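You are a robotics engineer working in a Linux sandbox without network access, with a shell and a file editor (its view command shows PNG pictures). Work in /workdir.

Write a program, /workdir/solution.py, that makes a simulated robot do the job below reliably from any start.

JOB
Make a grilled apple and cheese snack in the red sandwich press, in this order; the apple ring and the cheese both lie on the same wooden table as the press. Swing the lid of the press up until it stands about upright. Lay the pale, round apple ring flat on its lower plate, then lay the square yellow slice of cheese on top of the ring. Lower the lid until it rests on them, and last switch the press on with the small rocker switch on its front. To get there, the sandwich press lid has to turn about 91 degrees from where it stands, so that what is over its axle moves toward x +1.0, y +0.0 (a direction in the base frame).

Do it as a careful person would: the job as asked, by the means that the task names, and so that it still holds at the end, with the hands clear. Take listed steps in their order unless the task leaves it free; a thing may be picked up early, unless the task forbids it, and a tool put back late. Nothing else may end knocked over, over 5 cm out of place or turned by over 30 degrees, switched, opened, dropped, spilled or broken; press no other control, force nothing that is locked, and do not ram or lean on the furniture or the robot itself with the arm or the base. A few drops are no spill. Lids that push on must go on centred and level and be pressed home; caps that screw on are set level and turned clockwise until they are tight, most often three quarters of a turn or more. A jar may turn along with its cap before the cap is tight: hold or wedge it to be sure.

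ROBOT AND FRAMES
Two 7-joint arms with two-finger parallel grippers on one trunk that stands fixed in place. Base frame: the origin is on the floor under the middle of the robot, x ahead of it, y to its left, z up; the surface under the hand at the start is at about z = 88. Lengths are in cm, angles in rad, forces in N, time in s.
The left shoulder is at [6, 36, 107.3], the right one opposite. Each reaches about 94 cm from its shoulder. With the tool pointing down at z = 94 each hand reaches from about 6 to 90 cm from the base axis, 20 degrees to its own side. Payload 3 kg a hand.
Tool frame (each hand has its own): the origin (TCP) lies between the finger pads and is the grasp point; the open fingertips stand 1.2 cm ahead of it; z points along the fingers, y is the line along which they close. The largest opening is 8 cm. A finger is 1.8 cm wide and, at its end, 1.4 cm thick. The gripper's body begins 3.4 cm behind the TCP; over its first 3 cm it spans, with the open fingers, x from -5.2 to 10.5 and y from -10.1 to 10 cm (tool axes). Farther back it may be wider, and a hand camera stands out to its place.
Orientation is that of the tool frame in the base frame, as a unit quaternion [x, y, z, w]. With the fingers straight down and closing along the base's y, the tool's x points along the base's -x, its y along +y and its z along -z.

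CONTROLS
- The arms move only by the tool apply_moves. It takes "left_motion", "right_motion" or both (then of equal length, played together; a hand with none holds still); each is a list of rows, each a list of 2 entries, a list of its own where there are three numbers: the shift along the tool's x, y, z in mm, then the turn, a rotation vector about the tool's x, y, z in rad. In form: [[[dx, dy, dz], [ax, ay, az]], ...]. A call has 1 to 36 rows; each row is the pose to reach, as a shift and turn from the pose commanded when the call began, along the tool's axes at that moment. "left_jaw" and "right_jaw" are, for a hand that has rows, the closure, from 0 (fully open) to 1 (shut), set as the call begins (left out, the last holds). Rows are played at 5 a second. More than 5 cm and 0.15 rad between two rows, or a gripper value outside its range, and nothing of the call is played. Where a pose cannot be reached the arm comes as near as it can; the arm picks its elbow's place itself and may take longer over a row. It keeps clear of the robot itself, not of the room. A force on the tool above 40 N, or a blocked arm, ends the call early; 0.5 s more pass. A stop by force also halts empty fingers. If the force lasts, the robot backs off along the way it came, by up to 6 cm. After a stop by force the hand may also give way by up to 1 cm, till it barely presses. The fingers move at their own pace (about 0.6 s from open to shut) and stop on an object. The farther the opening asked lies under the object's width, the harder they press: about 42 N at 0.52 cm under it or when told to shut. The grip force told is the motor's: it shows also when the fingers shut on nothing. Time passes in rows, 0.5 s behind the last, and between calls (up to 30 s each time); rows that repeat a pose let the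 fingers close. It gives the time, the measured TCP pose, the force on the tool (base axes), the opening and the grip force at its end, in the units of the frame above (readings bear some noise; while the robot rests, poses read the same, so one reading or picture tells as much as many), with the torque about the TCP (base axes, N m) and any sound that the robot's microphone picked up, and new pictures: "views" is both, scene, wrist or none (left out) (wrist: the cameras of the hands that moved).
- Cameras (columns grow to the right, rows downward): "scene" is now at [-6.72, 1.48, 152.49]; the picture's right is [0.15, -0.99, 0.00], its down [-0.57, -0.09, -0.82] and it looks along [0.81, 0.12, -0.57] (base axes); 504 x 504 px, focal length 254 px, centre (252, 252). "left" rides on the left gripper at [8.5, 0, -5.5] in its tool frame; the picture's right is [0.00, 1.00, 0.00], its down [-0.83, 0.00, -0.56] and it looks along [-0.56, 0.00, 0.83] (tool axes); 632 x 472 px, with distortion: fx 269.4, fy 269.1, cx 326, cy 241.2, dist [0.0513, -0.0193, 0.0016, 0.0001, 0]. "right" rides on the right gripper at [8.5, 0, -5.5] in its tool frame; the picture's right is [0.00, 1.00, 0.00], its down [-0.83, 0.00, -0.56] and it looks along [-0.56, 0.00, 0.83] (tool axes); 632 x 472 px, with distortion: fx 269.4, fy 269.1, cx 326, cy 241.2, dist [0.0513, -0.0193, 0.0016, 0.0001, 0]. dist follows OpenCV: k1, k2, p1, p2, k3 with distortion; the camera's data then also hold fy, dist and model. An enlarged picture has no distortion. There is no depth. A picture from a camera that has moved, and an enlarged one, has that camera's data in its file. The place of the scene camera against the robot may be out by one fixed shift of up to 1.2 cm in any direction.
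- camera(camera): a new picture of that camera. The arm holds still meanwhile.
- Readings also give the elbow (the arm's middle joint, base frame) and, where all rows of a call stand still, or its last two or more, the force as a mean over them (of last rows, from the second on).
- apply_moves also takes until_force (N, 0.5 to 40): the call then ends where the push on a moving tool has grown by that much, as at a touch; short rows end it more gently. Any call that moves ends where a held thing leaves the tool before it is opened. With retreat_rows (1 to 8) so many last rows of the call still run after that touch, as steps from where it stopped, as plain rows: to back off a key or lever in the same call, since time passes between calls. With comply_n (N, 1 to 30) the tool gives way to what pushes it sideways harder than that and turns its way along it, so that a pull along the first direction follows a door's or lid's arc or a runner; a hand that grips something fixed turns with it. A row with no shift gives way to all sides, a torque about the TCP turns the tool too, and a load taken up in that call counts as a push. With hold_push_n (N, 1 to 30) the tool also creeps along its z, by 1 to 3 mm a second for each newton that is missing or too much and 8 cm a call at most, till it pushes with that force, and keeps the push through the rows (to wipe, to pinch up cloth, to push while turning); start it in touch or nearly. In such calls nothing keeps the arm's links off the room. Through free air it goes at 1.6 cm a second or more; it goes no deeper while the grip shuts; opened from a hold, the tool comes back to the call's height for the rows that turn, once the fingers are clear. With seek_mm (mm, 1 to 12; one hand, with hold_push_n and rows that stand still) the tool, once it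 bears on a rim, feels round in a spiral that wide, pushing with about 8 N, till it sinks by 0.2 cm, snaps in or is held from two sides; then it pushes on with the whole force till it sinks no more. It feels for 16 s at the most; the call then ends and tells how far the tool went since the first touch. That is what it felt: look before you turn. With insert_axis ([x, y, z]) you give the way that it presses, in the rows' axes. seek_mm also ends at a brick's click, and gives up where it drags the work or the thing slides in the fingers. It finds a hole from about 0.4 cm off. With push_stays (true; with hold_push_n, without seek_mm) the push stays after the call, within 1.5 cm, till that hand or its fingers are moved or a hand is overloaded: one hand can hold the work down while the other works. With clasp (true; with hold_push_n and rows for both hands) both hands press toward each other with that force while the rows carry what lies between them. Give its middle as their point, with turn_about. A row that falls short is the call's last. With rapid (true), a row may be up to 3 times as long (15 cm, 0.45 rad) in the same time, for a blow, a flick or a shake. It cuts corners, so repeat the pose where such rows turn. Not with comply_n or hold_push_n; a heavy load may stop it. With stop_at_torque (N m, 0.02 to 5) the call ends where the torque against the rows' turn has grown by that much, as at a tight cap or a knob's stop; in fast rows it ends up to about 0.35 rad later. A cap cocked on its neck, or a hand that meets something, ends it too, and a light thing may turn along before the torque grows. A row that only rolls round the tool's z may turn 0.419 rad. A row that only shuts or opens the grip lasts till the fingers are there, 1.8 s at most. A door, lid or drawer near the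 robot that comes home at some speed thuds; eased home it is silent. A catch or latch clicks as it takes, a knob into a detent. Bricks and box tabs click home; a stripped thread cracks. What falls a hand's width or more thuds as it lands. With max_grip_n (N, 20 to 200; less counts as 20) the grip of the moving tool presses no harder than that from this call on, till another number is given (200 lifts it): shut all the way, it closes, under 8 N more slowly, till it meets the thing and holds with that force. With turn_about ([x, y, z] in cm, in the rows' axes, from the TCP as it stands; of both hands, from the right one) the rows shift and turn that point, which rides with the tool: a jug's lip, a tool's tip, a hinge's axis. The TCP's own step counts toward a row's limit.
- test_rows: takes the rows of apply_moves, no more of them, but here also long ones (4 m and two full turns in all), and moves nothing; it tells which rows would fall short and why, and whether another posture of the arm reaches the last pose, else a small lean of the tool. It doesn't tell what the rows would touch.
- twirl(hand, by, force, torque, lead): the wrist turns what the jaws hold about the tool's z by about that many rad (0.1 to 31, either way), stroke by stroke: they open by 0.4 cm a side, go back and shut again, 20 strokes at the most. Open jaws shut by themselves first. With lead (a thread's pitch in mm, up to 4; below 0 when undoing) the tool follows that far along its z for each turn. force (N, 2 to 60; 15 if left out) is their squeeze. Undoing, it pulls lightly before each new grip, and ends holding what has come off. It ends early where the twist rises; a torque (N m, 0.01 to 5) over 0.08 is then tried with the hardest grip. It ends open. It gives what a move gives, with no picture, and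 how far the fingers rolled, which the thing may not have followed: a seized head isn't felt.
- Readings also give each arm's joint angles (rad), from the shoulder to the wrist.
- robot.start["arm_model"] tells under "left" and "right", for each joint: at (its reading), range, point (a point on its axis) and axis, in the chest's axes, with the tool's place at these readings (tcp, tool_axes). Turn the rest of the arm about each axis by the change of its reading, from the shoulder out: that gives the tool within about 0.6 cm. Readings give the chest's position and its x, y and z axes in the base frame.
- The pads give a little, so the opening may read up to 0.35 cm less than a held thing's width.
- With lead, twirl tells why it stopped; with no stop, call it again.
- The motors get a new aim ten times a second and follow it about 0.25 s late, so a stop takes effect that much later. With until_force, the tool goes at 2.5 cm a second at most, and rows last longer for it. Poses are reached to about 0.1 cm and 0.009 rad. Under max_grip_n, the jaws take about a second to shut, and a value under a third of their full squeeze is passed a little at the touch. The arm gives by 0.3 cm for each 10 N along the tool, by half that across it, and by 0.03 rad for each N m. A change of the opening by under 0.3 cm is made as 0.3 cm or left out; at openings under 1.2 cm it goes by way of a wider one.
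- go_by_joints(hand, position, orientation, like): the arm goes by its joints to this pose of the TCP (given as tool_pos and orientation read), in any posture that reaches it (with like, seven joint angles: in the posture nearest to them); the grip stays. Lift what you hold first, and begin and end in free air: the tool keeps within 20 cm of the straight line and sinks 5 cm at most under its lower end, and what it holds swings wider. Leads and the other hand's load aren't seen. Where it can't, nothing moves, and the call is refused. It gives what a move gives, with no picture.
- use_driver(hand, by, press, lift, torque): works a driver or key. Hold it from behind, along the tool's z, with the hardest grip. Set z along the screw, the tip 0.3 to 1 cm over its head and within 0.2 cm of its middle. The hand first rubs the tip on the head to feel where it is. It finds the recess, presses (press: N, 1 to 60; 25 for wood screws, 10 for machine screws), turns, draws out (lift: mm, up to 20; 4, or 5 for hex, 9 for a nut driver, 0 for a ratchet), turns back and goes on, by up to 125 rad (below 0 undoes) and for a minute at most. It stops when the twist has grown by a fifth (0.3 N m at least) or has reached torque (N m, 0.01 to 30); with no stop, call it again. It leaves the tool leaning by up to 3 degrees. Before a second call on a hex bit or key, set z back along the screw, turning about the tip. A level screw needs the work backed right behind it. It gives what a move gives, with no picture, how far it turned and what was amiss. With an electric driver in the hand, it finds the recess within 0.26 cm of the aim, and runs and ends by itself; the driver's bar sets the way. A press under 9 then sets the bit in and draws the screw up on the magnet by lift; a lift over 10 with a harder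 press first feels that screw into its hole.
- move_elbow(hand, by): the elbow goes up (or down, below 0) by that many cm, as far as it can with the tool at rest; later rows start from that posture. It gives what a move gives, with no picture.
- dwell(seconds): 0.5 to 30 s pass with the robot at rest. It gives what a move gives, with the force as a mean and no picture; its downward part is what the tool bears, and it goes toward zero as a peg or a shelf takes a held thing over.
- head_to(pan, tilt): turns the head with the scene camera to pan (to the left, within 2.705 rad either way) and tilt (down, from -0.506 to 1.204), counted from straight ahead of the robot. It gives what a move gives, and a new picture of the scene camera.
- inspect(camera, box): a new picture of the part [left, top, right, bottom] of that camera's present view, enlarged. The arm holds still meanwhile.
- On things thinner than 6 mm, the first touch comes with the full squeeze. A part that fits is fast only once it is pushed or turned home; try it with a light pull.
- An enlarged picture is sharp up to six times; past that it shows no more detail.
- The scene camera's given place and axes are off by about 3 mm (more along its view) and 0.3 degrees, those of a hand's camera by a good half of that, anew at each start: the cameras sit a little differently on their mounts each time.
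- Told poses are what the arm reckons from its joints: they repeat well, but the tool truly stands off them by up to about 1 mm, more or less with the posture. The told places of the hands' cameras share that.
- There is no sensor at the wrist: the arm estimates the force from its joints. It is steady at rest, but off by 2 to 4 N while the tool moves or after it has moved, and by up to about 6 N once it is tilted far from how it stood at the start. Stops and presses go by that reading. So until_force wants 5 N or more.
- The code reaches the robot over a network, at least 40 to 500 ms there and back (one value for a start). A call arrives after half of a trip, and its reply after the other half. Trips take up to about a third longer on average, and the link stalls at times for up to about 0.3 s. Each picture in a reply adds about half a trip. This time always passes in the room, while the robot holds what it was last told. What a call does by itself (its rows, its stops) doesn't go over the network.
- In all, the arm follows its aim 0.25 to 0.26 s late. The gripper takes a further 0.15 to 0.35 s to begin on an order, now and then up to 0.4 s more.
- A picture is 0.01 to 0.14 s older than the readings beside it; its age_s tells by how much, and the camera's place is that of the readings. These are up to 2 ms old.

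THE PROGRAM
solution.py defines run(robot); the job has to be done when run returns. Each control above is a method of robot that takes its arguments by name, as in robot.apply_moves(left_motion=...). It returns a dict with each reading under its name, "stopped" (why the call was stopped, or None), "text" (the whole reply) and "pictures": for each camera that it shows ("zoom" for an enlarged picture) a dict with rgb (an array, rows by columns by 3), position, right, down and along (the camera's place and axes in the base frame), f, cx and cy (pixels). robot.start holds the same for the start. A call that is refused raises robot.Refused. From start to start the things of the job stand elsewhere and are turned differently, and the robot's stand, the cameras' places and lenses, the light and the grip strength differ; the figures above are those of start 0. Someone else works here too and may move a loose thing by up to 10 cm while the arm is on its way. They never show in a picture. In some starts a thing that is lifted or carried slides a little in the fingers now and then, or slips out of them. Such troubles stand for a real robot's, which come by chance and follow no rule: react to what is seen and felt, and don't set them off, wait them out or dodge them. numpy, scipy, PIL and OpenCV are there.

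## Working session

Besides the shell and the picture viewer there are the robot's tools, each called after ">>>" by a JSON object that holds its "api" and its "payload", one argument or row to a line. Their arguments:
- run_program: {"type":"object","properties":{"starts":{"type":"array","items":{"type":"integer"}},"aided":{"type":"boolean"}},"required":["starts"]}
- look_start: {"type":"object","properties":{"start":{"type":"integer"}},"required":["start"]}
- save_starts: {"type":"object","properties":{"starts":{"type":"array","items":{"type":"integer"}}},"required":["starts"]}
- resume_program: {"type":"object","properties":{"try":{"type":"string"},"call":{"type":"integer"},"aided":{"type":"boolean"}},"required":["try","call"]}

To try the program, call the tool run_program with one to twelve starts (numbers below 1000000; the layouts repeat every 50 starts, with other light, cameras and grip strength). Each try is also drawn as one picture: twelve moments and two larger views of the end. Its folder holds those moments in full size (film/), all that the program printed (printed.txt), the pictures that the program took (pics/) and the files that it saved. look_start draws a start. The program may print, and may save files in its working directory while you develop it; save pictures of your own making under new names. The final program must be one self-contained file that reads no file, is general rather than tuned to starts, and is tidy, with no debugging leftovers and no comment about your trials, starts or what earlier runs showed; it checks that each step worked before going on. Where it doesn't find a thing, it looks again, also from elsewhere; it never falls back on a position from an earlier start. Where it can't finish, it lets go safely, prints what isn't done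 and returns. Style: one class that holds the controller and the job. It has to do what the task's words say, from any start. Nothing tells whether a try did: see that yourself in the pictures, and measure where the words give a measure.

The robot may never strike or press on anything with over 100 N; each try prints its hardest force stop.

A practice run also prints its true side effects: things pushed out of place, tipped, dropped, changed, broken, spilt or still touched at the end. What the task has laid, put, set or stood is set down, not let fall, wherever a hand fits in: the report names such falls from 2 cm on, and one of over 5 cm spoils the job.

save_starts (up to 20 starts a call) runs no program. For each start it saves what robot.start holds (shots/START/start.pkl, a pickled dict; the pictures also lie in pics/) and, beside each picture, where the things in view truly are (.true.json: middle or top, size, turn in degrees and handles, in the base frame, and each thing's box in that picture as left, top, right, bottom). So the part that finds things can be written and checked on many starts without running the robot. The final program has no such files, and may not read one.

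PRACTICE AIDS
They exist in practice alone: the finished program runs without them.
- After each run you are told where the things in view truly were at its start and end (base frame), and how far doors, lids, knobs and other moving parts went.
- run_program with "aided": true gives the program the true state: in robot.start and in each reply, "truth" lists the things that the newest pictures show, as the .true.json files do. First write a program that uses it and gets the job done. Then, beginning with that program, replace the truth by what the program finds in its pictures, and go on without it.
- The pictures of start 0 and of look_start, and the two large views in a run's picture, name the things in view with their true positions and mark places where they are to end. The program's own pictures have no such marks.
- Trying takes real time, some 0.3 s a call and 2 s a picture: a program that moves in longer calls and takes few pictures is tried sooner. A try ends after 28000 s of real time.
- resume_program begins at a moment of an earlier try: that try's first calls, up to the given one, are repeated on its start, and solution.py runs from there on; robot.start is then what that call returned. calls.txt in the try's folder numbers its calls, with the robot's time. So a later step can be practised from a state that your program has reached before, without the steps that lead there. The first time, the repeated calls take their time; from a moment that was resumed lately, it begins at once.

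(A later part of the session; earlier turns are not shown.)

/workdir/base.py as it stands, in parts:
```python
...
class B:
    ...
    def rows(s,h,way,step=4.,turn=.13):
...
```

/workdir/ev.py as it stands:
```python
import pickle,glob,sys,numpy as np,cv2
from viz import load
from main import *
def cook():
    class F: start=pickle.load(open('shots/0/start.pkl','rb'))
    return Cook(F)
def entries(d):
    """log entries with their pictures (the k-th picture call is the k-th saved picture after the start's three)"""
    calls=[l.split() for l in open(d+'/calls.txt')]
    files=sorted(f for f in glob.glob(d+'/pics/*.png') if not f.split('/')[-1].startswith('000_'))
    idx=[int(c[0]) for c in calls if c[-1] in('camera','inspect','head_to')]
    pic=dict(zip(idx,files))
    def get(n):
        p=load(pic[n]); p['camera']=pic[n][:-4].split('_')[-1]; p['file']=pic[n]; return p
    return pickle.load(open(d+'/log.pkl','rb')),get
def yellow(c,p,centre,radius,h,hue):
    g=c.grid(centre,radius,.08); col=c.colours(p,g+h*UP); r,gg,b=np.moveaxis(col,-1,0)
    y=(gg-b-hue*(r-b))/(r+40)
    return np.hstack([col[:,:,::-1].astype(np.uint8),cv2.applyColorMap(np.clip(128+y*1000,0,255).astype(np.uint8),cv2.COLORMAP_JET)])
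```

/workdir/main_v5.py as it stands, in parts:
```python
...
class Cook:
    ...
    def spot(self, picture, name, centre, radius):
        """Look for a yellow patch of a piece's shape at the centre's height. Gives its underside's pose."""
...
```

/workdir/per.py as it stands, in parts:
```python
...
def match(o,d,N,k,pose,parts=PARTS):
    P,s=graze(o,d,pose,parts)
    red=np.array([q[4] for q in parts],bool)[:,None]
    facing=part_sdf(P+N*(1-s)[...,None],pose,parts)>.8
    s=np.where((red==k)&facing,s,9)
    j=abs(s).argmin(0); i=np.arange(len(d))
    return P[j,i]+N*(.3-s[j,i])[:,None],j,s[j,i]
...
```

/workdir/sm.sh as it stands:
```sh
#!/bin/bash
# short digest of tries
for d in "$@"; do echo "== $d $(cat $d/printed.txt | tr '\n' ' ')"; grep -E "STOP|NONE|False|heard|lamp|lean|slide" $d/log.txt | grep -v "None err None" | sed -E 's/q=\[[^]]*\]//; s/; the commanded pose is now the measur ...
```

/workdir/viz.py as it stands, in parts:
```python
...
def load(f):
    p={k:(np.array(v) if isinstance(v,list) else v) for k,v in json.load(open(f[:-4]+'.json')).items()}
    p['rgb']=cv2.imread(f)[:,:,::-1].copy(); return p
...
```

```bash
cd /workdir; cat > t33.py <<'E'
from ev import *
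import main_v5
from multiprocessing import Pool
class F: start=pickle.load(open('shots/0/start.pkl','rb'))
def job(d):
    new=Cook(F); old=main_v5.Cook(F); out=[]
    try: log,get=entries(d)
    except Exception: return out
    for e in log:
        if e[0]=='spot' and e[5] and e[1] and isinstance(next(iter(e[6].values()),None),tuple):
            try: p=get(e[1])
            except Exception: continue
            new.wood=old.wood=e[6]; t=np.array(e[5]['centre']); r=[]
            for c in (old,new):
                o=c.spot(p,e[2],e[3],e[4]); r.append(None if o is None else round(float(np.linalg.norm((o[0]-t)[:2])),1))
            out.append((d[5:],e[1],p['camera'],e[2],e[4],round(t[2],1),*r))
    return out
if __name__=='__main__':
    ds=sorted(glob.glob('runs/01[6-9]_*')+glob.glob('runs/02[0-68]_*'))
    R=sum(Pool(4).map(job,ds),[]); print(len(R))
    k=lambda v:'none' if v is None else 'ok' if v<2.2 else 'far'
    import collections; print(collections.Counter((k(r[-2]),k(r[-1])) for r in R))
    for r in R:
        if k(r[-2])!=k(r[-1]): print(r)
    b=[r for r in R if k(r[-2])==k(r[-1])=='ok']; print(np.mean([r[-2:] for r in b],0))
E
nproc; time python3 t33.py; grep -l slide_clear runs/*/log.txt | tr '\n' ' '
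```

```text
2
1628
Counter({('none', 'none'): 1095, ('ok', 'ok'): 503, ('none', 'ok'): 24, ('far', 'far'): 6})
('016_start104', 77, 'left', 'cheese', 42, np.float64(88.4), None, 0.1)
('017_start105', 90, 'right', 'cheese', 42, np.float64(88.4), None, 0.3)
('017_start105', 221, 'right', 'cheese', 42, np.float64(88.4), None, 0.2)
('017_start106', 171, 'left', 'cheese', 42, np.float64(88.4), None, 0.4)
('017_start151', 189, 'right', 'cheese', 42, np.float64(88.4), None, 0.2)
('018_start105', 68, 'right', 'cheese', 42, np.float64(88.4), None, 0.2)
('018_start106', 82, 'left', 'cheese', 42, np.float64(88.4), None, 0.4)
('018_start151', 68, 'right', 'cheese', 42, np.float64(88.4), None, 0.1)
('019_start105', 93, 'right', 'cheese', 42, np.float64(88.4), None, 0.4)
('019_start154', 66, 'left', 'cheese', 42, np.float64(88.4), None, 0.3)
('020_start169', 42, 'right', 'cheese', 42, np.float64(88.4), None, 0.2)
('020_start204', 24, 'right', 'apple ring', 42, np.float64(88.3), None, 0.2)
('020_start204', 41, 'left', 'cheese', 42, np.float64(88.4), None, 0.8)
('020_start204', 42, 'right', 'cheese', 42, np.float64(88.4), None, 0.1)
('021_start209', 38, 'left', 'cheese', 42, np.float64(88.4), None, 0.5)
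('021_start209', 39, 'right', 'cheese', 42, np.float64(88.4), None, 0.2)
('022_start209', 24, 'right', 'cheese', 42, np.float64(88.4), None, 0.2)
('026_start260', 41, 'left', 'cheese', 42, np.float64(88.4), None, 0.5)
('026_start270', 56, 'right', 'cheese', 42, np.float64(88.4), None, 0.5)
('028_start37', 37, 'left', 'apple ring', 42, np.float64(88.3), None, 0.5)
('028_start37', 76, 'left', 'cheese', 42, np.float64(88.4), None, 0.3)
('028_start37', 77, 'right', 'cheese', 42, np.float64(88.4), None, 0.3)
('028_start44', 23, 'left', 'apple ring', 42, np.float64(88.3), None, 0.3)
('028_start44', 55, 'left', 'cheese', 42, np.float64(88.4), None, 0.4)
[0.62027833 0.61868787]
runs/016_start111/log.txt runs/016_start115/log.txt runs/016_start123/log.txt runs/017_start105/log.txt runs/017_start106/log.txt runs/017_start111/log.txt runs/017_start151/log.txt runs/017_start154/log.txt runs/018_start105/log.txt runs/018_start151/log.txt runs/020_start206/log.txt runs/028_start37/log.txt 
real	1m12.862s
user	2m6.928s
sys	0m13.039s
```

```bash
cd /workdir; cat main.py dbg.py > solution.py
```

```text
(no output)
```

>>> {"api": "run_program", "payload": {
  "starts": [37,44,267,165,266,270,206,151],
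  "aided": true
}}

```text
start 37: the program ran to its end; ended at 229 s after 99 calls; force stops 0; side effects: none; picture: runs/033_start37/film.png
truly, at the start (base frame, cm): sandwich press lid middle [70.3, 5.0, 97.3], turned to -0.0 degrees (shut 0.0, open 100.0); apple ring middle [49.1, 7.7, 88.3], turned -24.0 degrees; raclette cheese middle [34.4, 5.2, 88.4], turned 162.0 degrees; sandwich press switch middle [58.9, -6.0, 90.8], turned to -7.0 degrees (shut -7.0, open 7.0)
truly, at the end (base frame, cm): sandwich press lid middle [70.4, 5.0, 98.1], turned to 3.2 degrees (shut 0.0, open 100.0); sandwich press switch middle [58.9, -6.0, 90.7], turned to 7.0 degrees (shut -7.0, open 7.0); white egg middle [37.0, -18.0, 94.2], turned -91.0 degrees; baking bowl middle [45.0, -37.0, 91.0], turned 144.0 degrees; white egg middle [44.0, -18.0, 94.2], turned -91.0 degrees; chilled dough ball middle [40.1, 46.9, 89.6], turned -91.0 degrees; nut mill crank middle [66.6, -37.0, 102.5], turned to 0.0 degrees (shut 0.0, open 360.0); chilled dough ball middle [45.6, 46.9, 89.6], turned -91.0 degrees; wafer plate middle [42.0, 23.0, 89.2], turned -90.0 degrees; chilled dough ball middle [40.1, 52.7, 89.6], turned -91.0 degrees; egg cup middle [37.0, -18.0, 90.2], turned -90.0 degrees; chilled dough ball middle [45.6, 52.7, 89.6], turned -91.0 degrees
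truly, parts that move: sandwich press lid turns from 0 (shut) to 100 (open) degrees: -0 at the start, -0 to 100 on the way, 3.2 at the end; sandwich press switch turns from -7 (shut) to 7 (open) degrees: -7 at the start, -7 to 7 on the way, 7 at the end; nut mill crank turns from 0 (shut) to 360 (open) degrees: 0 at the start, 0 to 0 on the way, 0 at the end; wafer iron dial turns from 0 (shut) to 60 (open) degrees: 0 at the start, 0 to 0 on the way, 0 at the end; top tin drawer slides from 0 (shut) to 410 (open) mm: 0 at the start, 0 to 0 on the way, 0 at the end; wafer iron lid turns from 0 (shut) to 100 (open) degrees: -0 at the start, -0 to -0 on the way, -0 at the end; middle tin drawer slides from 0 (shut) to 410 (open) mm: 0 at the start, 0 to 0 on the way, 0 at the end
The snack is in the press and the press is on.

start 44: the program ran to its end; ended at 226 s after 104 calls; force stops 0; side effects: none; picture: runs/033_start44/film.png
truly, at the start (base frame, cm): sandwich press lid middle [60.3, 5.0, 97.3], turned to -0.0 degrees (shut 0.0, open 100.0); apple ring middle [39.2, -6.5, 88.3], turned -117.0 degrees; raclette cheese middle [25.7, 5.4, 88.4], turned -138.0 degrees; sandwich press switch middle [48.9, -6.0, 90.8], turned to -7.0 degrees (shut -7.0, open 7.0)
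truly, at the end (base frame, cm): sandwich press lid middle [60.4, 5.0, 98.1], turned to 3.2 degrees (shut 0.0, open 100.0); sandwich press switch middle [48.9, -6.0, 90.7], turned to 7.0 degrees (shut -7.0, open 7.0); nut mill crank middle [56.6, -37.0, 102.5], turned to 0.0 degrees (shut 0.0, open 360.0); baking bowl middle [35.0, -37.0, 91.0], turned 144.0 degrees; white egg middle [34.0, -18.0, 94.2], turned -91.0 degrees; white egg middle [27.0, -18.0, 94.2], turned -91.0 degrees; chilled dough ball middle [35.6, 46.9, 89.6], turned -91.0 degrees; wafer iron dial middle [49.8, 44.5, 92.2], turned to 0.0 degrees (shut 0.0, open 60.0); chilled dough ball middle [30.1, 46.9, 89.6], turned -91.0 degrees; wafer plate middle [32.0, 23.0, 89.2], turned -90.0 degrees; chilled dough ball middle [35.6, 52.7, 89.6], turned -91.0 degrees; chilled dough ball middle [30.1, 52.7, 89.6], turned -91.0 degrees; egg cup middle [34.0, -18.0, 90.2], turned -90.0 degrees; wafer iron lid middle [62.1, 49.0, 98.5], turned to -0.0 degrees (shut 0.0, open 100.0); egg cup middle [27.0, -18.0, 90.2], turned -90.0 degrees
truly, parts that move: sandwich press lid turns from 0 (shut) to 100 (open) degrees: -0 at the start, -0 to 100 on the way, 3.2 at the end; sandwich press switch turns from -7 (shut) to 7 (open) degrees: -7 at the start, -7 to 7 on the way, 7 at the end; wafer iron dial turns from 0 (shut) to 60 (open) degrees: 0 at the start, 0 to 0 on the way, 0 at the end; wafer iron lid turns from 0 (shut) to 100 (open) degrees: -0 at the start, -0 to -0 on the way, -0 at the end; nut mill crank turns from 0 (shut) to 360 (open) degrees: 0 at the start, 0 to 0 on the way, 0 at the end; top tin drawer slides from 0 (shut) to 410 (open) mm: 0 at the start, 0 to 0 on the way, 0 at the end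; middle tin drawer slides from 0 (shut) to 410 (open) mm: 0 at the start, 0 to 0 on the way, 0 at the end
The snack is in the press and the press is on.

start 267: the program ran to its end; ended at 257 s after 120 calls; force stops 0; side effects: none; picture: runs/033_start267/film.png
truly, at the start (base frame, cm): sandwich press lid middle [65.3, 0.0, 97.3], turned to -0.0 degrees (shut 0.0, open 100.0); apple ring middle [47.3, -5.0, 88.3], turned 57.0 degrees; raclette cheese middle [32.2, -13.7, 88.4], turned 71.0 degrees; sandwich press switch middle [53.9, -11.0, 90.8], turned to -7.0 degrees (shut -7.0, open 7.0)
truly, at the end (base frame, cm): sandwich press lid middle [65.4, 0.0, 98.1], turned to 3.3 degrees (shut 0.0, open 100.0); sandwich press switch middle [53.9, -11.0, 90.7], turned to 7.0 degrees (shut -7.0, open 7.0); white egg middle [32.0, -23.0, 94.2], turned -91.0 degrees; white egg middle [39.0, -23.0, 94.2], turned -91.0 degrees; nut mill crank middle [61.6, -42.0, 102.5], turned to 0.0 degrees (shut 0.0, open 360.0); baking bowl middle [40.0, -42.0, 91.0], turned 144.0 degrees; chilled dough ball middle [35.1, 41.9, 89.6], turned -91.0 degrees; chilled dough ball middle [40.6, 41.9, 89.6], turned -91.0 degrees; chilled dough ball middle [35.1, 47.7, 89.6], turned -91.0 degrees; chilled dough ball middle [40.6, 47.7, 89.6], turned -91.0 degrees; egg cup middle [32.0, -23.0, 90.2], turned -90.0 degrees; egg cup middle [39.0, -23.0, 90.2], turned -90.0 degrees; wafer iron dial middle [54.8, 39.5, 92.2], turned to 0.0 degrees (shut 0.0, open 60.0); dough tray middle [38.0, 48.0, 89.0], turned -90.0 degrees; chilled dough ball middle [35.1, 53.5, 89.6], turned -91.0 degrees; chilled dough ball middle [40.6, 53.5, 89.6], turned -91.0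 degrees
truly, parts that move: sandwich press lid turns from 0 (shut) to 100 (open) degrees: -0 at the start, -0 to 100 on the way, 3.3 at the end; sandwich press switch turns from -7 (shut) to 7 (open) degrees: -7 at the start, -7 to 7 on the way, 7 at the end; wafer iron dial turns from 0 (shut) to 60 (open) degrees: 0 at the start, 0 to 0 on the way, 0 at the end; nut mill crank turns from 0 (shut) to 360 (open) degrees: 0 at the start, 0 to 0 on the way, 0 at the end; top tin drawer slides from 0 (shut) to 410 (open) mm: 0 at the start, 0 to 0 on the way, 0 at the end; middle tin drawer slides from 0 (shut) to 410 (open) mm: 0 at the start, 0 to 0 on the way, 0 at the end
The snack is in the press and the press is on.

start 165: the program ran to its end; ended at 272 s after 115 calls; force stops 0; side effects: none; picture: runs/033_start165/film.png
truly, at the start (base frame, cm): sandwich press lid middle [60.3, -5.0, 97.3], turned to -0.0 degrees (shut 0.0, open 100.0); apple ring middle [27.8, -18.2, 88.3], turned 132.0 degrees; raclette cheese middle [43.0, -5.0, 88.4], turned 153.0 degrees; sandwich press switch middle [48.9, -16.0, 90.8], turned to -7.0 degrees (shut -7.0, open 7.0)
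truly, at the end (base frame, cm): sandwich press lid middle [60.4, -5.0, 98.0], turned to 3.1 degrees (shut 0.0, open 100.0); sandwich press switch middle [48.9, -16.0, 90.7], turned to 7.0 degrees (shut -7.0, open 7.0); white egg middle [34.0, -28.0, 94.2], turned -91.0 degrees; nut mill crank middle [56.6, -47.0, 102.5], turned to 0.0 degrees (shut 0.0, open 360.0); white egg middle [27.0, -28.0, 94.2], turned -91.0 degrees; chilled dough ball middle [35.6, 36.9, 89.6], turned -91.0 degrees; chilled dough ball middle [30.1, 36.9, 89.6], turned -91.0 degrees; chilled dough ball middle [35.6, 42.7, 89.6], turned -91.0 degrees; wafer iron dial middle [49.8, 34.5, 92.2], turned to 0.0 degrees (shut 0.0, open 60.0); chilled dough ball middle [30.1, 42.7, 89.6], turned -91.0 degrees; baking bowl middle [35.0, -47.0, 91.0], turned 144.0 degrees; egg cup middle [34.0, -28.0, 90.2], turned -90.0 degrees; egg cup middle [27.0, -28.0, 90.2], turned -90.0 degrees; dough tray middle [33.0, 43.0, 89.0], turned -90.0 degrees; wafer iron lid middle [62.1, 39.0, 98.5], turned to -0.0 degrees (shut 0.0, open 100.0); chilled dough ball middle [35.6, 48.5, 89.6], turned -91.0 degrees
truly, parts that move: sandwich press lid turns from 0 (shut) to 100 (open) degrees: -0 at the start, -0 to 100 on the way, 3.1 at the end; sandwich press switch turns from -7 (shut) to 7 (open) degrees: -7 at the start, -7 to 7 on the way, 7 at the end; wafer iron dial turns from 0 (shut) to 60 (open) degrees: 0 at the start, 0 to 0 on the way, 0 at the end; wafer iron lid turns from 0 (shut) to 100 (open) degrees: -0 at the start, -0 to -0 on the way, -0 at the end; nut mill crank turns from 0 (shut) to 360 (open) degrees: 0 at the start, 0 to 0 on the way, 0 at the end; top tin drawer slides from 0 (shut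) to 410 (open) mm: 0 at the start, 0 to 0 on the way, 0 at the end; middle tin drawer slides from 0 (shut) to 410 (open) mm: 0 at the start, 0 to 0 on the way, 0 at the end
The snack is in the press and the press is on.

start 266: the program ran to its end; ended at 219 s after 104 calls; force stops 0; side effects: none; picture: runs/033_start266/film.png
truly, at the start (base frame, cm): sandwich press lid middle [65.3, 0.0, 97.3], turned to -0.0 degrees (shut 0.0, open 100.0); apple ring middle [42.4, -8.7, 88.3], turned 72.0 degrees; raclette cheese middle [44.4, 1.8, 88.4], turned 103.0 degrees; sandwich press switch middle [53.9, -11.0, 90.8], turned to -7.0 degrees (shut -7.0, open 7.0)
truly, at the end (base frame, cm): sandwich press lid middle [65.4, 0.0, 98.1], turned to 3.2 degrees (shut 0.0, open 100.0); sandwich press switch middle [53.9, -11.0, 90.7], turned to 7.0 degrees (shut -7.0, open 7.0); white egg middle [32.0, -23.0, 94.2], turned -91.0 degrees; white egg middle [39.0, -23.0, 94.2], turned -91.0 degrees; nut mill crank middle [61.6, -42.0, 102.5], turned to 0.0 degrees (shut 0.0, open 360.0); baking bowl middle [40.0, -42.0, 91.0], turned 144.0 degrees; chilled dough ball middle [35.1, 41.9, 89.6], turned -91.0 degrees; chilled dough ball middle [40.6, 41.9, 89.6], turned -91.0 degrees; chilled dough ball middle [35.1, 47.7, 89.6], turned -91.0 degrees; egg cup middle [32.0, -23.0, 90.2], turned -90.0 degrees; chilled dough ball middle [40.6, 47.7, 89.6], turned -91.0 degrees; egg cup middle [39.0, -23.0, 90.2], turned -90.0 degrees; wafer iron dial middle [54.8, 39.5, 92.2], turned to 0.0 degrees (shut 0.0, open 60.0); dough tray middle [38.0, 48.0, 89.0], turned -90.0 degrees; chilled dough ball middle [35.1, 53.5, 89.6], turned -91.0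 degrees; chilled dough ball middle [40.6, 53.5, 89.6], turned -91.0 degrees
truly, parts that move: sandwich press lid turns from 0 (shut) to 100 (open) degrees: -0 at the start, -0 to 100 on the way, 3.2 at the end; sandwich press switch turns from -7 (shut) to 7 (open) degrees: -7 at the start, -7 to 7 on the way, 7 at the end; wafer iron dial turns from 0 (shut) to 60 (open) degrees: 0 at the start, 0 to 0 on the way, 0 at the end; nut mill crank turns from 0 (shut) to 360 (open) degrees: 0 at the start, 0 to 0 on the way, 0 at the end; top tin drawer slides from 0 (shut) to 410 (open) mm: 0 at the start, 0 to 0 on the way, 0 at the end; middle tin drawer slides from 0 (shut) to 410 (open) mm: 0 at the start, 0 to 0 on the way, 0 at the end
The snack is in the press and the press is on.

start 270: the program ran to its end; ended at 278 s after 117 calls; force stops 0; side effects: none; picture: runs/033_start270/film.png
truly, at the start (base frame, cm): sandwich press lid middle [65.3, 10.0, 97.3], turned to -0.0 degrees (shut 0.0, open 100.0); apple ring middle [47.8, -16.3, 88.3], turned -46.0 degrees; raclette cheese middle [38.3, 11.5, 88.4], turned 47.0 degrees; sandwich press switch middle [53.9, -1.0, 90.8], turned to -7.0 degrees (shut -7.0, open 7.0)
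truly, at the end (base frame, cm): sandwich press lid middle [65.4, 10.0, 98.1], turned to 3.2 degrees (shut 0.0, open 100.0); sandwich press switch middle [53.9, -1.0, 90.7], turned to 7.0 degrees (shut -7.0, open 7.0); nut mill crank middle [61.6, -32.0, 102.5], turned to 0.0 degrees (shut 0.0, open 360.0); baking bowl middle [40.0, -32.0, 91.0], turned 144.0 degrees; wafer plate middle [37.0, 28.0, 89.2], turned -90.0 degrees; white egg middle [32.0, -13.0, 94.2], turned -91.0 degrees; white egg middle [39.0, -13.0, 94.2], turned -91.0 degrees; chilled dough ball middle [35.1, 51.9, 89.6], turned -91.0 degrees; chilled dough ball middle [40.6, 51.9, 89.6], turned -91.0 degrees
truly, parts that move: sandwich press lid turns from 0 (shut) to 100 (open) degrees: -0 at the start, -0 to 100 on the way, 3.2 at the end; sandwich press switch turns from -7 (shut) to 7 (open) degrees: -7 at the start, -7 to 7 on the way, 7 at the end; nut mill crank turns from 0 (shut) to 360 (open) degrees: 0 at the start, 0 to 0 on the way, 0 at the end; wafer iron dial turns from 0 (shut) to 60 (open) degrees: 0 at the start, 0 to 0 on the way, 0 at the end; top tin drawer slides from 0 (shut) to 410 (open) mm: 0 at the start, 0 to 0 on the way, 0 at the end; middle tin drawer slides from 0 (shut) to 410 (open) mm: 0 at the start, 0 to 0 on the way, 0 at the end
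The snack is in the press and the press is on.

start 206: the program ran to its end; ended at 239 s after 106 calls; force stops 0; side effects: none; picture: runs/033_start206/film.png
truly, at the start (base frame, cm): sandwich press lid middle [70.3, 5.0, 97.3], turned to -0.0 degrees (shut 0.0, open 100.0); apple ring middle [35.6, -9.3, 88.3], turned 167.0 degrees; raclette cheese middle [54.0, -4.2, 88.4], turned 108.0 degrees; sandwich press switch middle [58.9, -6.0, 90.8], turned to -7.0 degrees (shut -7.0, open 7.0)
truly, at the end (base frame, cm): sandwich press lid middle [70.4, 5.0, 98.0], turned to 3.1 degrees (shut 0.0, open 100.0); sandwich press switch middle [58.9, -6.0, 90.7], turned to 7.0 degrees (shut -7.0, open 7.0); white egg middle [37.0, -18.0, 94.2], turned -91.0 degrees; baking bowl middle [45.0, -37.0, 91.0], turned 144.0 degrees; white egg middle [44.0, -18.0, 94.2], turned -91.0 degrees; chilled dough ball middle [40.1, 46.9, 89.6], turned -91.0 degrees; nut mill crank middle [66.6, -37.0, 102.5], turned to 0.0 degrees (shut 0.0, open 360.0); chilled dough ball middle [45.6, 46.9, 89.6], turned -91.0 degrees; wafer plate middle [42.0, 23.0, 89.2], turned -90.0 degrees; chilled dough ball middle [40.1, 52.7, 89.6], turned -91.0 degrees; egg cup middle [37.0, -18.0, 90.2], turned -90.0 degrees
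truly, parts that move: sandwich press lid turns from 0 (shut) to 100 (open) degrees: -0 at the start, -0 to 100 on the way, 3.1 at the end; sandwich press switch turns from -7 (shut) to 7 (open) degrees: -7 at the start, -7 to 7 on the way, 7 at the end; nut mill crank turns from 0 (shut) to 360 (open) degrees: 0 at the start, 0 to 0 on the way, 0 at the end; wafer iron dial turns from 0 (shut) to 60 (open) degrees: 0 at the start, 0 to 0 on the way, 0 at the end; top tin drawer slides from 0 (shut) to 410 (open) mm: 0 at the start, 0 to 0 on the way, 0 at the end; wafer iron lid turns from 0 (shut) to 100 (open) degrees: -0 at the start, -0 to -0 on the way, -0 at the end; middle tin drawer slides from 0 (shut) to 410 (open) mm: 0 at the start, 0 to 0 on the way, 0 at the end
The snack is in the press and the press is on.

start 151: the program ran to its end; ended at 459 s after 192 calls; force stops 0; side effects: none; picture: runs/033_start151/film.png
truly, at the start (base frame, cm): sandwich press lid middle [60.3, 0.0, 97.3], turned to -0.0 degrees (shut 0.0, open 100.0); apple ring middle [25.2, -7.6, 88.3], turned 100.0 degrees; raclette cheese middle [38.4, -8.9, 88.4], turned -7.0 degrees; sandwich press switch middle [48.9, -11.0, 90.8], turned to -7.0 degrees (shut -7.0, open 7.0); nut mill crank middle [56.6, -42.0, 102.5], turned to 0.0 degrees (shut 0.0, open 360.0)
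truly, at the end (base frame, cm): sandwich press lid middle [60.4, 0.0, 98.1], turned to 3.3 degrees (shut 0.0, open 100.0); sandwich press switch middle [48.9, -11.0, 90.7], turned to 7.0 degrees (shut -7.0, open 7.0); nut mill crank middle [56.6, -42.0, 102.5], turned to 0.0 degrees (shut 0.0, open 360.0); white egg middle [34.0, -23.0, 94.2], turned -91.0 degrees; white egg middle [27.0, -23.0, 94.2], turned -91.0 degrees; baking bowl middle [35.0, -42.0, 91.0], turned 144.0 degrees; chilled dough ball middle [35.6, 41.9, 89.6], turned -91.0 degrees; chilled dough ball middle [30.1, 41.9, 89.6], turned -91.0 degrees; wafer iron dial middle [49.8, 39.5, 92.2], turned to 0.0 degrees (shut 0.0, open 60.0); chilled dough ball middle [35.6, 47.7, 89.6], turned -91.0 degrees; chilled dough ball middle [30.1, 47.7, 89.6], turned -91.0 degrees; egg cup middle [34.0, -23.0, 90.2], turned -90.0 degrees; egg cup middle [27.0, -23.0, 90.2], turned -90.0 degrees; wafer iron lid middle [62.1, 44.0, 98.5], turned to -0.0 degrees (shut 0.0, open 100.0); dough tray middle [33.0, 48.0, 89.0], turned -90.0 degrees; chilled dough ball middle [35.6, 53.5, 89.6], turned -91.0 degrees
truly, parts that move: sandwich press lid turns from 0 (shut) to 100 (open) degrees: -0 at the start, -0 to 100 on the way, 3.3 at the end; sandwich press switch turns from -7 (shut) to 7 (open) degrees: -7 at the start, -7 to 7 on the way, 7 at the end; nut mill crank turns from 0 (shut) to 360 (open) degrees: 0 at the start, 0 to 0 on the way, 0 at the end; wafer iron dial turns from 0 (shut) to 60 (open) degrees: 0 at the start, 0 to 0 on the way, 0 at the end; wafer iron lid turns from 0 (shut) to 100 (open) degrees: -0 at the start, -0 to -0 on the way, -0 at the end; top tin drawer slides from 0 (shut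) to 410 (open) mm: 0 at the start, 0 to 0 on the way, 0 at the end; middle tin drawer slides from 0 (shut) to 410 (open) mm: 0 at the start, 0 to 0 on the way, 0 at the end
The snack is in the press and the press is on.
```

```bash
cd /workdir; cp main.py main_v6.py; cp main.py solution.py; cat > t34.py <<'E'
import glob,re,numpy as np,sys
for d in sorted(sum((glob.glob(a) for a in sys.argv[1:]),[])):
    L=open(d+'/log.txt').read().split('\n'); rows=[]
    for l in L:
        m=re.match(r'#(\d+) t=\S+ (\w) n=\d+ \[(.*?)\].*q=\[(.*?)\] e=\[(.*?)\]',l)
        if m: rows.append((int(m[1]),m[2],eval(m[3]),eval(m[4]),eval(m[5])))
    out=d[5:]
    for h in 'lr':
        R=[r for r in rows if r[1]==h]
        near=min(R,key=lambda r:np.hypot(r[4][0]+7,r[4][1]))
        out+=f" | {h} minz {min(r[4][2] for r in R)} min q1 {min(r[3][0] for r in R)} nearest #{near[0]} e{near[4]} tool {np.round(near[2]).astype(int).tolist()}"
    print(out,'| resets',sorted({eval(l.split(' ',4)[4].split(']')[0]+']')[0] for l in L if ' reset ' in l}))
E
python3 t34.py 'runs/033_*'; ./sm.sh runs/033_* | grep -v "spot apple ring .* r42 NONE true \[[0-9.]*, [-0-9.]*, 94" | sed -E 's/ e=\[[^]]*\]//' | cut -c1-170
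```

```text
033_start151 | l minz 126 min q1 0.2 nearest #183 e(14, 24, 137) tool [38, -14, 97] | r minz 120 min q1 -1.8 nearest #46 e(-14, -18, 125) tool [30, -13, 89] | resets [0.4, 0.5, 0.7, 0.8]
033_start165 | l minz 128 min q1 0.6 nearest #106 e(16, 22, 135) tool [38, -19, 97] | r minz 124 min q1 0.1 nearest #33 e(-11, -32, 135) tool [28, -18, 92] | resets [0.4, 0.6, 0.7, 0.8]
033_start206 | l minz 125 min q1 0.3 nearest #37 e(16, 24, 136) tool [36, -9, 89] | r minz 125 min q1 0.3 nearest #47 e(-14, -46, 131) tool [34, -36, 130] | resets [0.4, 0.7, 0.8]
033_start266 | l minz 127 min q1 0.2 nearest #90 e(16, 23, 136) tool [43, -14, 97] | r minz 123 min q1 0.4 nearest #47 e(-13, -46, 132) tool [34, -36, 130] | resets [0.4, 0.7, 0.8]
033_start267 | l minz 127 min q1 0.3 nearest #54 e(15, 23, 136) tool [32, -14, 92] | r minz 123 min q1 0.3 nearest #35 e(17, -27, 137) tool [47, -5, 89] | resets [0.4, 0.7, 0.8]
033_start270 | l minz 126 min q1 0.2 nearest #31 e(18, 21, 134) tool [48, -16, 110] | r minz 126 min q1 0.3 nearest #46 e(-14, -44, 132) tool [34, -36, 130] | resets [0.3, 0.6, 0.7, 0.8]
033_start37 | l minz 124 min q1 0.3 nearest #86 e(16, 25, 136) tool [48, -9, 97] | r minz 125 min q1 0.3 nearest #98 e(-14, -46, 131) tool [34, -36, 130] | resets [0.4, 0.7, 0.8]
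033_start44 | l minz 127 min q1 0.2 nearest #97 e(12, 26, 138) tool [38, -9, 97] | r minz 127 min q1 0.4 nearest #103 e(-12, -47, 132) tool [34, -36, 130] | resets [0.4, 0.5, 0.7, 0.8]
== runs/033_start151 The snack is in the press and the press is on. 
   > trace apple ring right NONE at [25.15, -7.43, 88.0] err [-4.85, 5.37, -0.0] tyaw 100.0 
#69 t=164 l n=20 [40.56, -8.12, 97.76] F[0.2, -0.1, 0.1] w=4.6 g=0.1  STOP stopped in row 7 (left hand): the held thing left the tool 
   > trace cheese left NONE at [61.32, 0.22, 94.4] err [22.92, 9.22, 6.45] tyaw -8.0 
#91 t=217 l n=20 [38.6, -8.92, 96.74] F[-0.1, -1.5, 0.0] w=5.53 g=0.0  STOP stopped in row 5 (left hand): the held thing left the tool 
   > trace cheese left NONE at [61.32, 0.22, 94.4] err [23.02, 9.22, 6.45] tyaw -8.0 
#125 t=295 l n=20 [50.63, -4.08, 97.86] F[0.2, -1.7, 0.0] w=5.03 g=0.0  STOP stopped in row 12 (left hand): the held thing left the tool 
   > trace cheese left NONE at [61.32, 0.22, 94.4] err [15.32, 4.22, 6.45] tyaw 0.0 
#182 t=430 l n=2 [47.46, -15.3, 91.3] F[-6.0, -0.8, 2.2] w=8.0 g=0.0   heard: click
   > lamp_lit True true 7.0 
== runs/033_start165 The snack is in the press and the press is on. 
   > trace apple ring right NONE at [27.7, -18.09, 88.0] err [-6.8, 1.91, 0.0] tyaw 133.0 
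#105 t=243 l n=2 [47.47, -20.59, 91.17] F[-11.8, 1.4, 0.2] w=7.99 g=0.0   heard: click
   > lamp_lit True true 7.0 
== runs/033_start206 The snack is in the press and the press is on. 
#62 t=135 l n=7 [70.66, 4.92, 96.03] F[-2.1, 0.3, 2.1] w=6.45 g=17.7  STOP stopped in row 7 (left hand): the force on the tool changed by as much as was asked; the comman
#63 t=136 l n=4 [70.65, 4.93, 96.0] F[-1.5, 2.1, 1.5] w=6.45 g=17.4  STOP stopped in row 3 (left hand): the force on the tool changed by as much as was asked; the command
#98 t=217 l n=2 [57.46, -10.24, 91.11] F[-10.6, 0.6, -0.6] w=7.97 g=0.4   heard: click
   > lamp_lit True true 7.0 
== runs/033_start266 The snack is in the press and the press is on. 
   > spot apple ring scene r42 NONE true [42.4, -8.7, 88.3] 
   > spot cheese scene r42 NONE true [44.4, 1.8, 88.4] 
#94 t=193 l n=2 [52.48, -15.55, 91.22] F[-9.5, 3.1, -0.1] w=7.99 g=0.1   heard: click
   > lamp_lit True true 7.0 
== runs/033_start267 The snack is in the press and the press is on. 
   > trace cheese left NONE at [32.16, -13.91, 88.0] err [-8.54, -3.11, 0.05] tyaw 72.0 
#110 t=230 l n=2 [52.37, -15.33, 91.24] F[-7.9, -0.4, -0.4] w=7.99 g=0.1   heard: click
   > lamp_lit True true 7.0 
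== runs/033_start270 The snack is in the press and the press is on. 
#39 t=87 l n=22 [65.77, 9.93, 97.34] F[-0.7, 1.9, 2.4] w=4.03 g=0.1  STOP stopped in row 21 (left hand): the held thing left the tool 
   > trace apple ring left NONE at [65.85, 10.01, 93.8] err [2.85, 4.11, -0.0] tyaw -101.0 
   > spot cheese right r42 NONE true [38.3, 11.5, 88.4] 
#111 t=259 l n=2 [52.38, -5.21, 91.28] F[-8.1, 1.7, 0.6] w=7.99 g=0.3   heard: click
   > lamp_lit True true 7.0 
== runs/033_start37 The snack is in the press and the press is on. 
#91 t=206 l n=2 [57.42, -10.53, 91.23] F[-3.8, 0.0, -0.5] w=7.99 g=0.0   heard: click
   > lamp_lit True true 7.0 
== runs/033_start44 The snack is in the press and the press is on. 
#96 t=204 l n=2 [47.5, -10.52, 91.26] F[-8.5, -0.9, -0.8] w=7.98 g=0.6   heard: click
   > lamp_lit True true 7.0 
```

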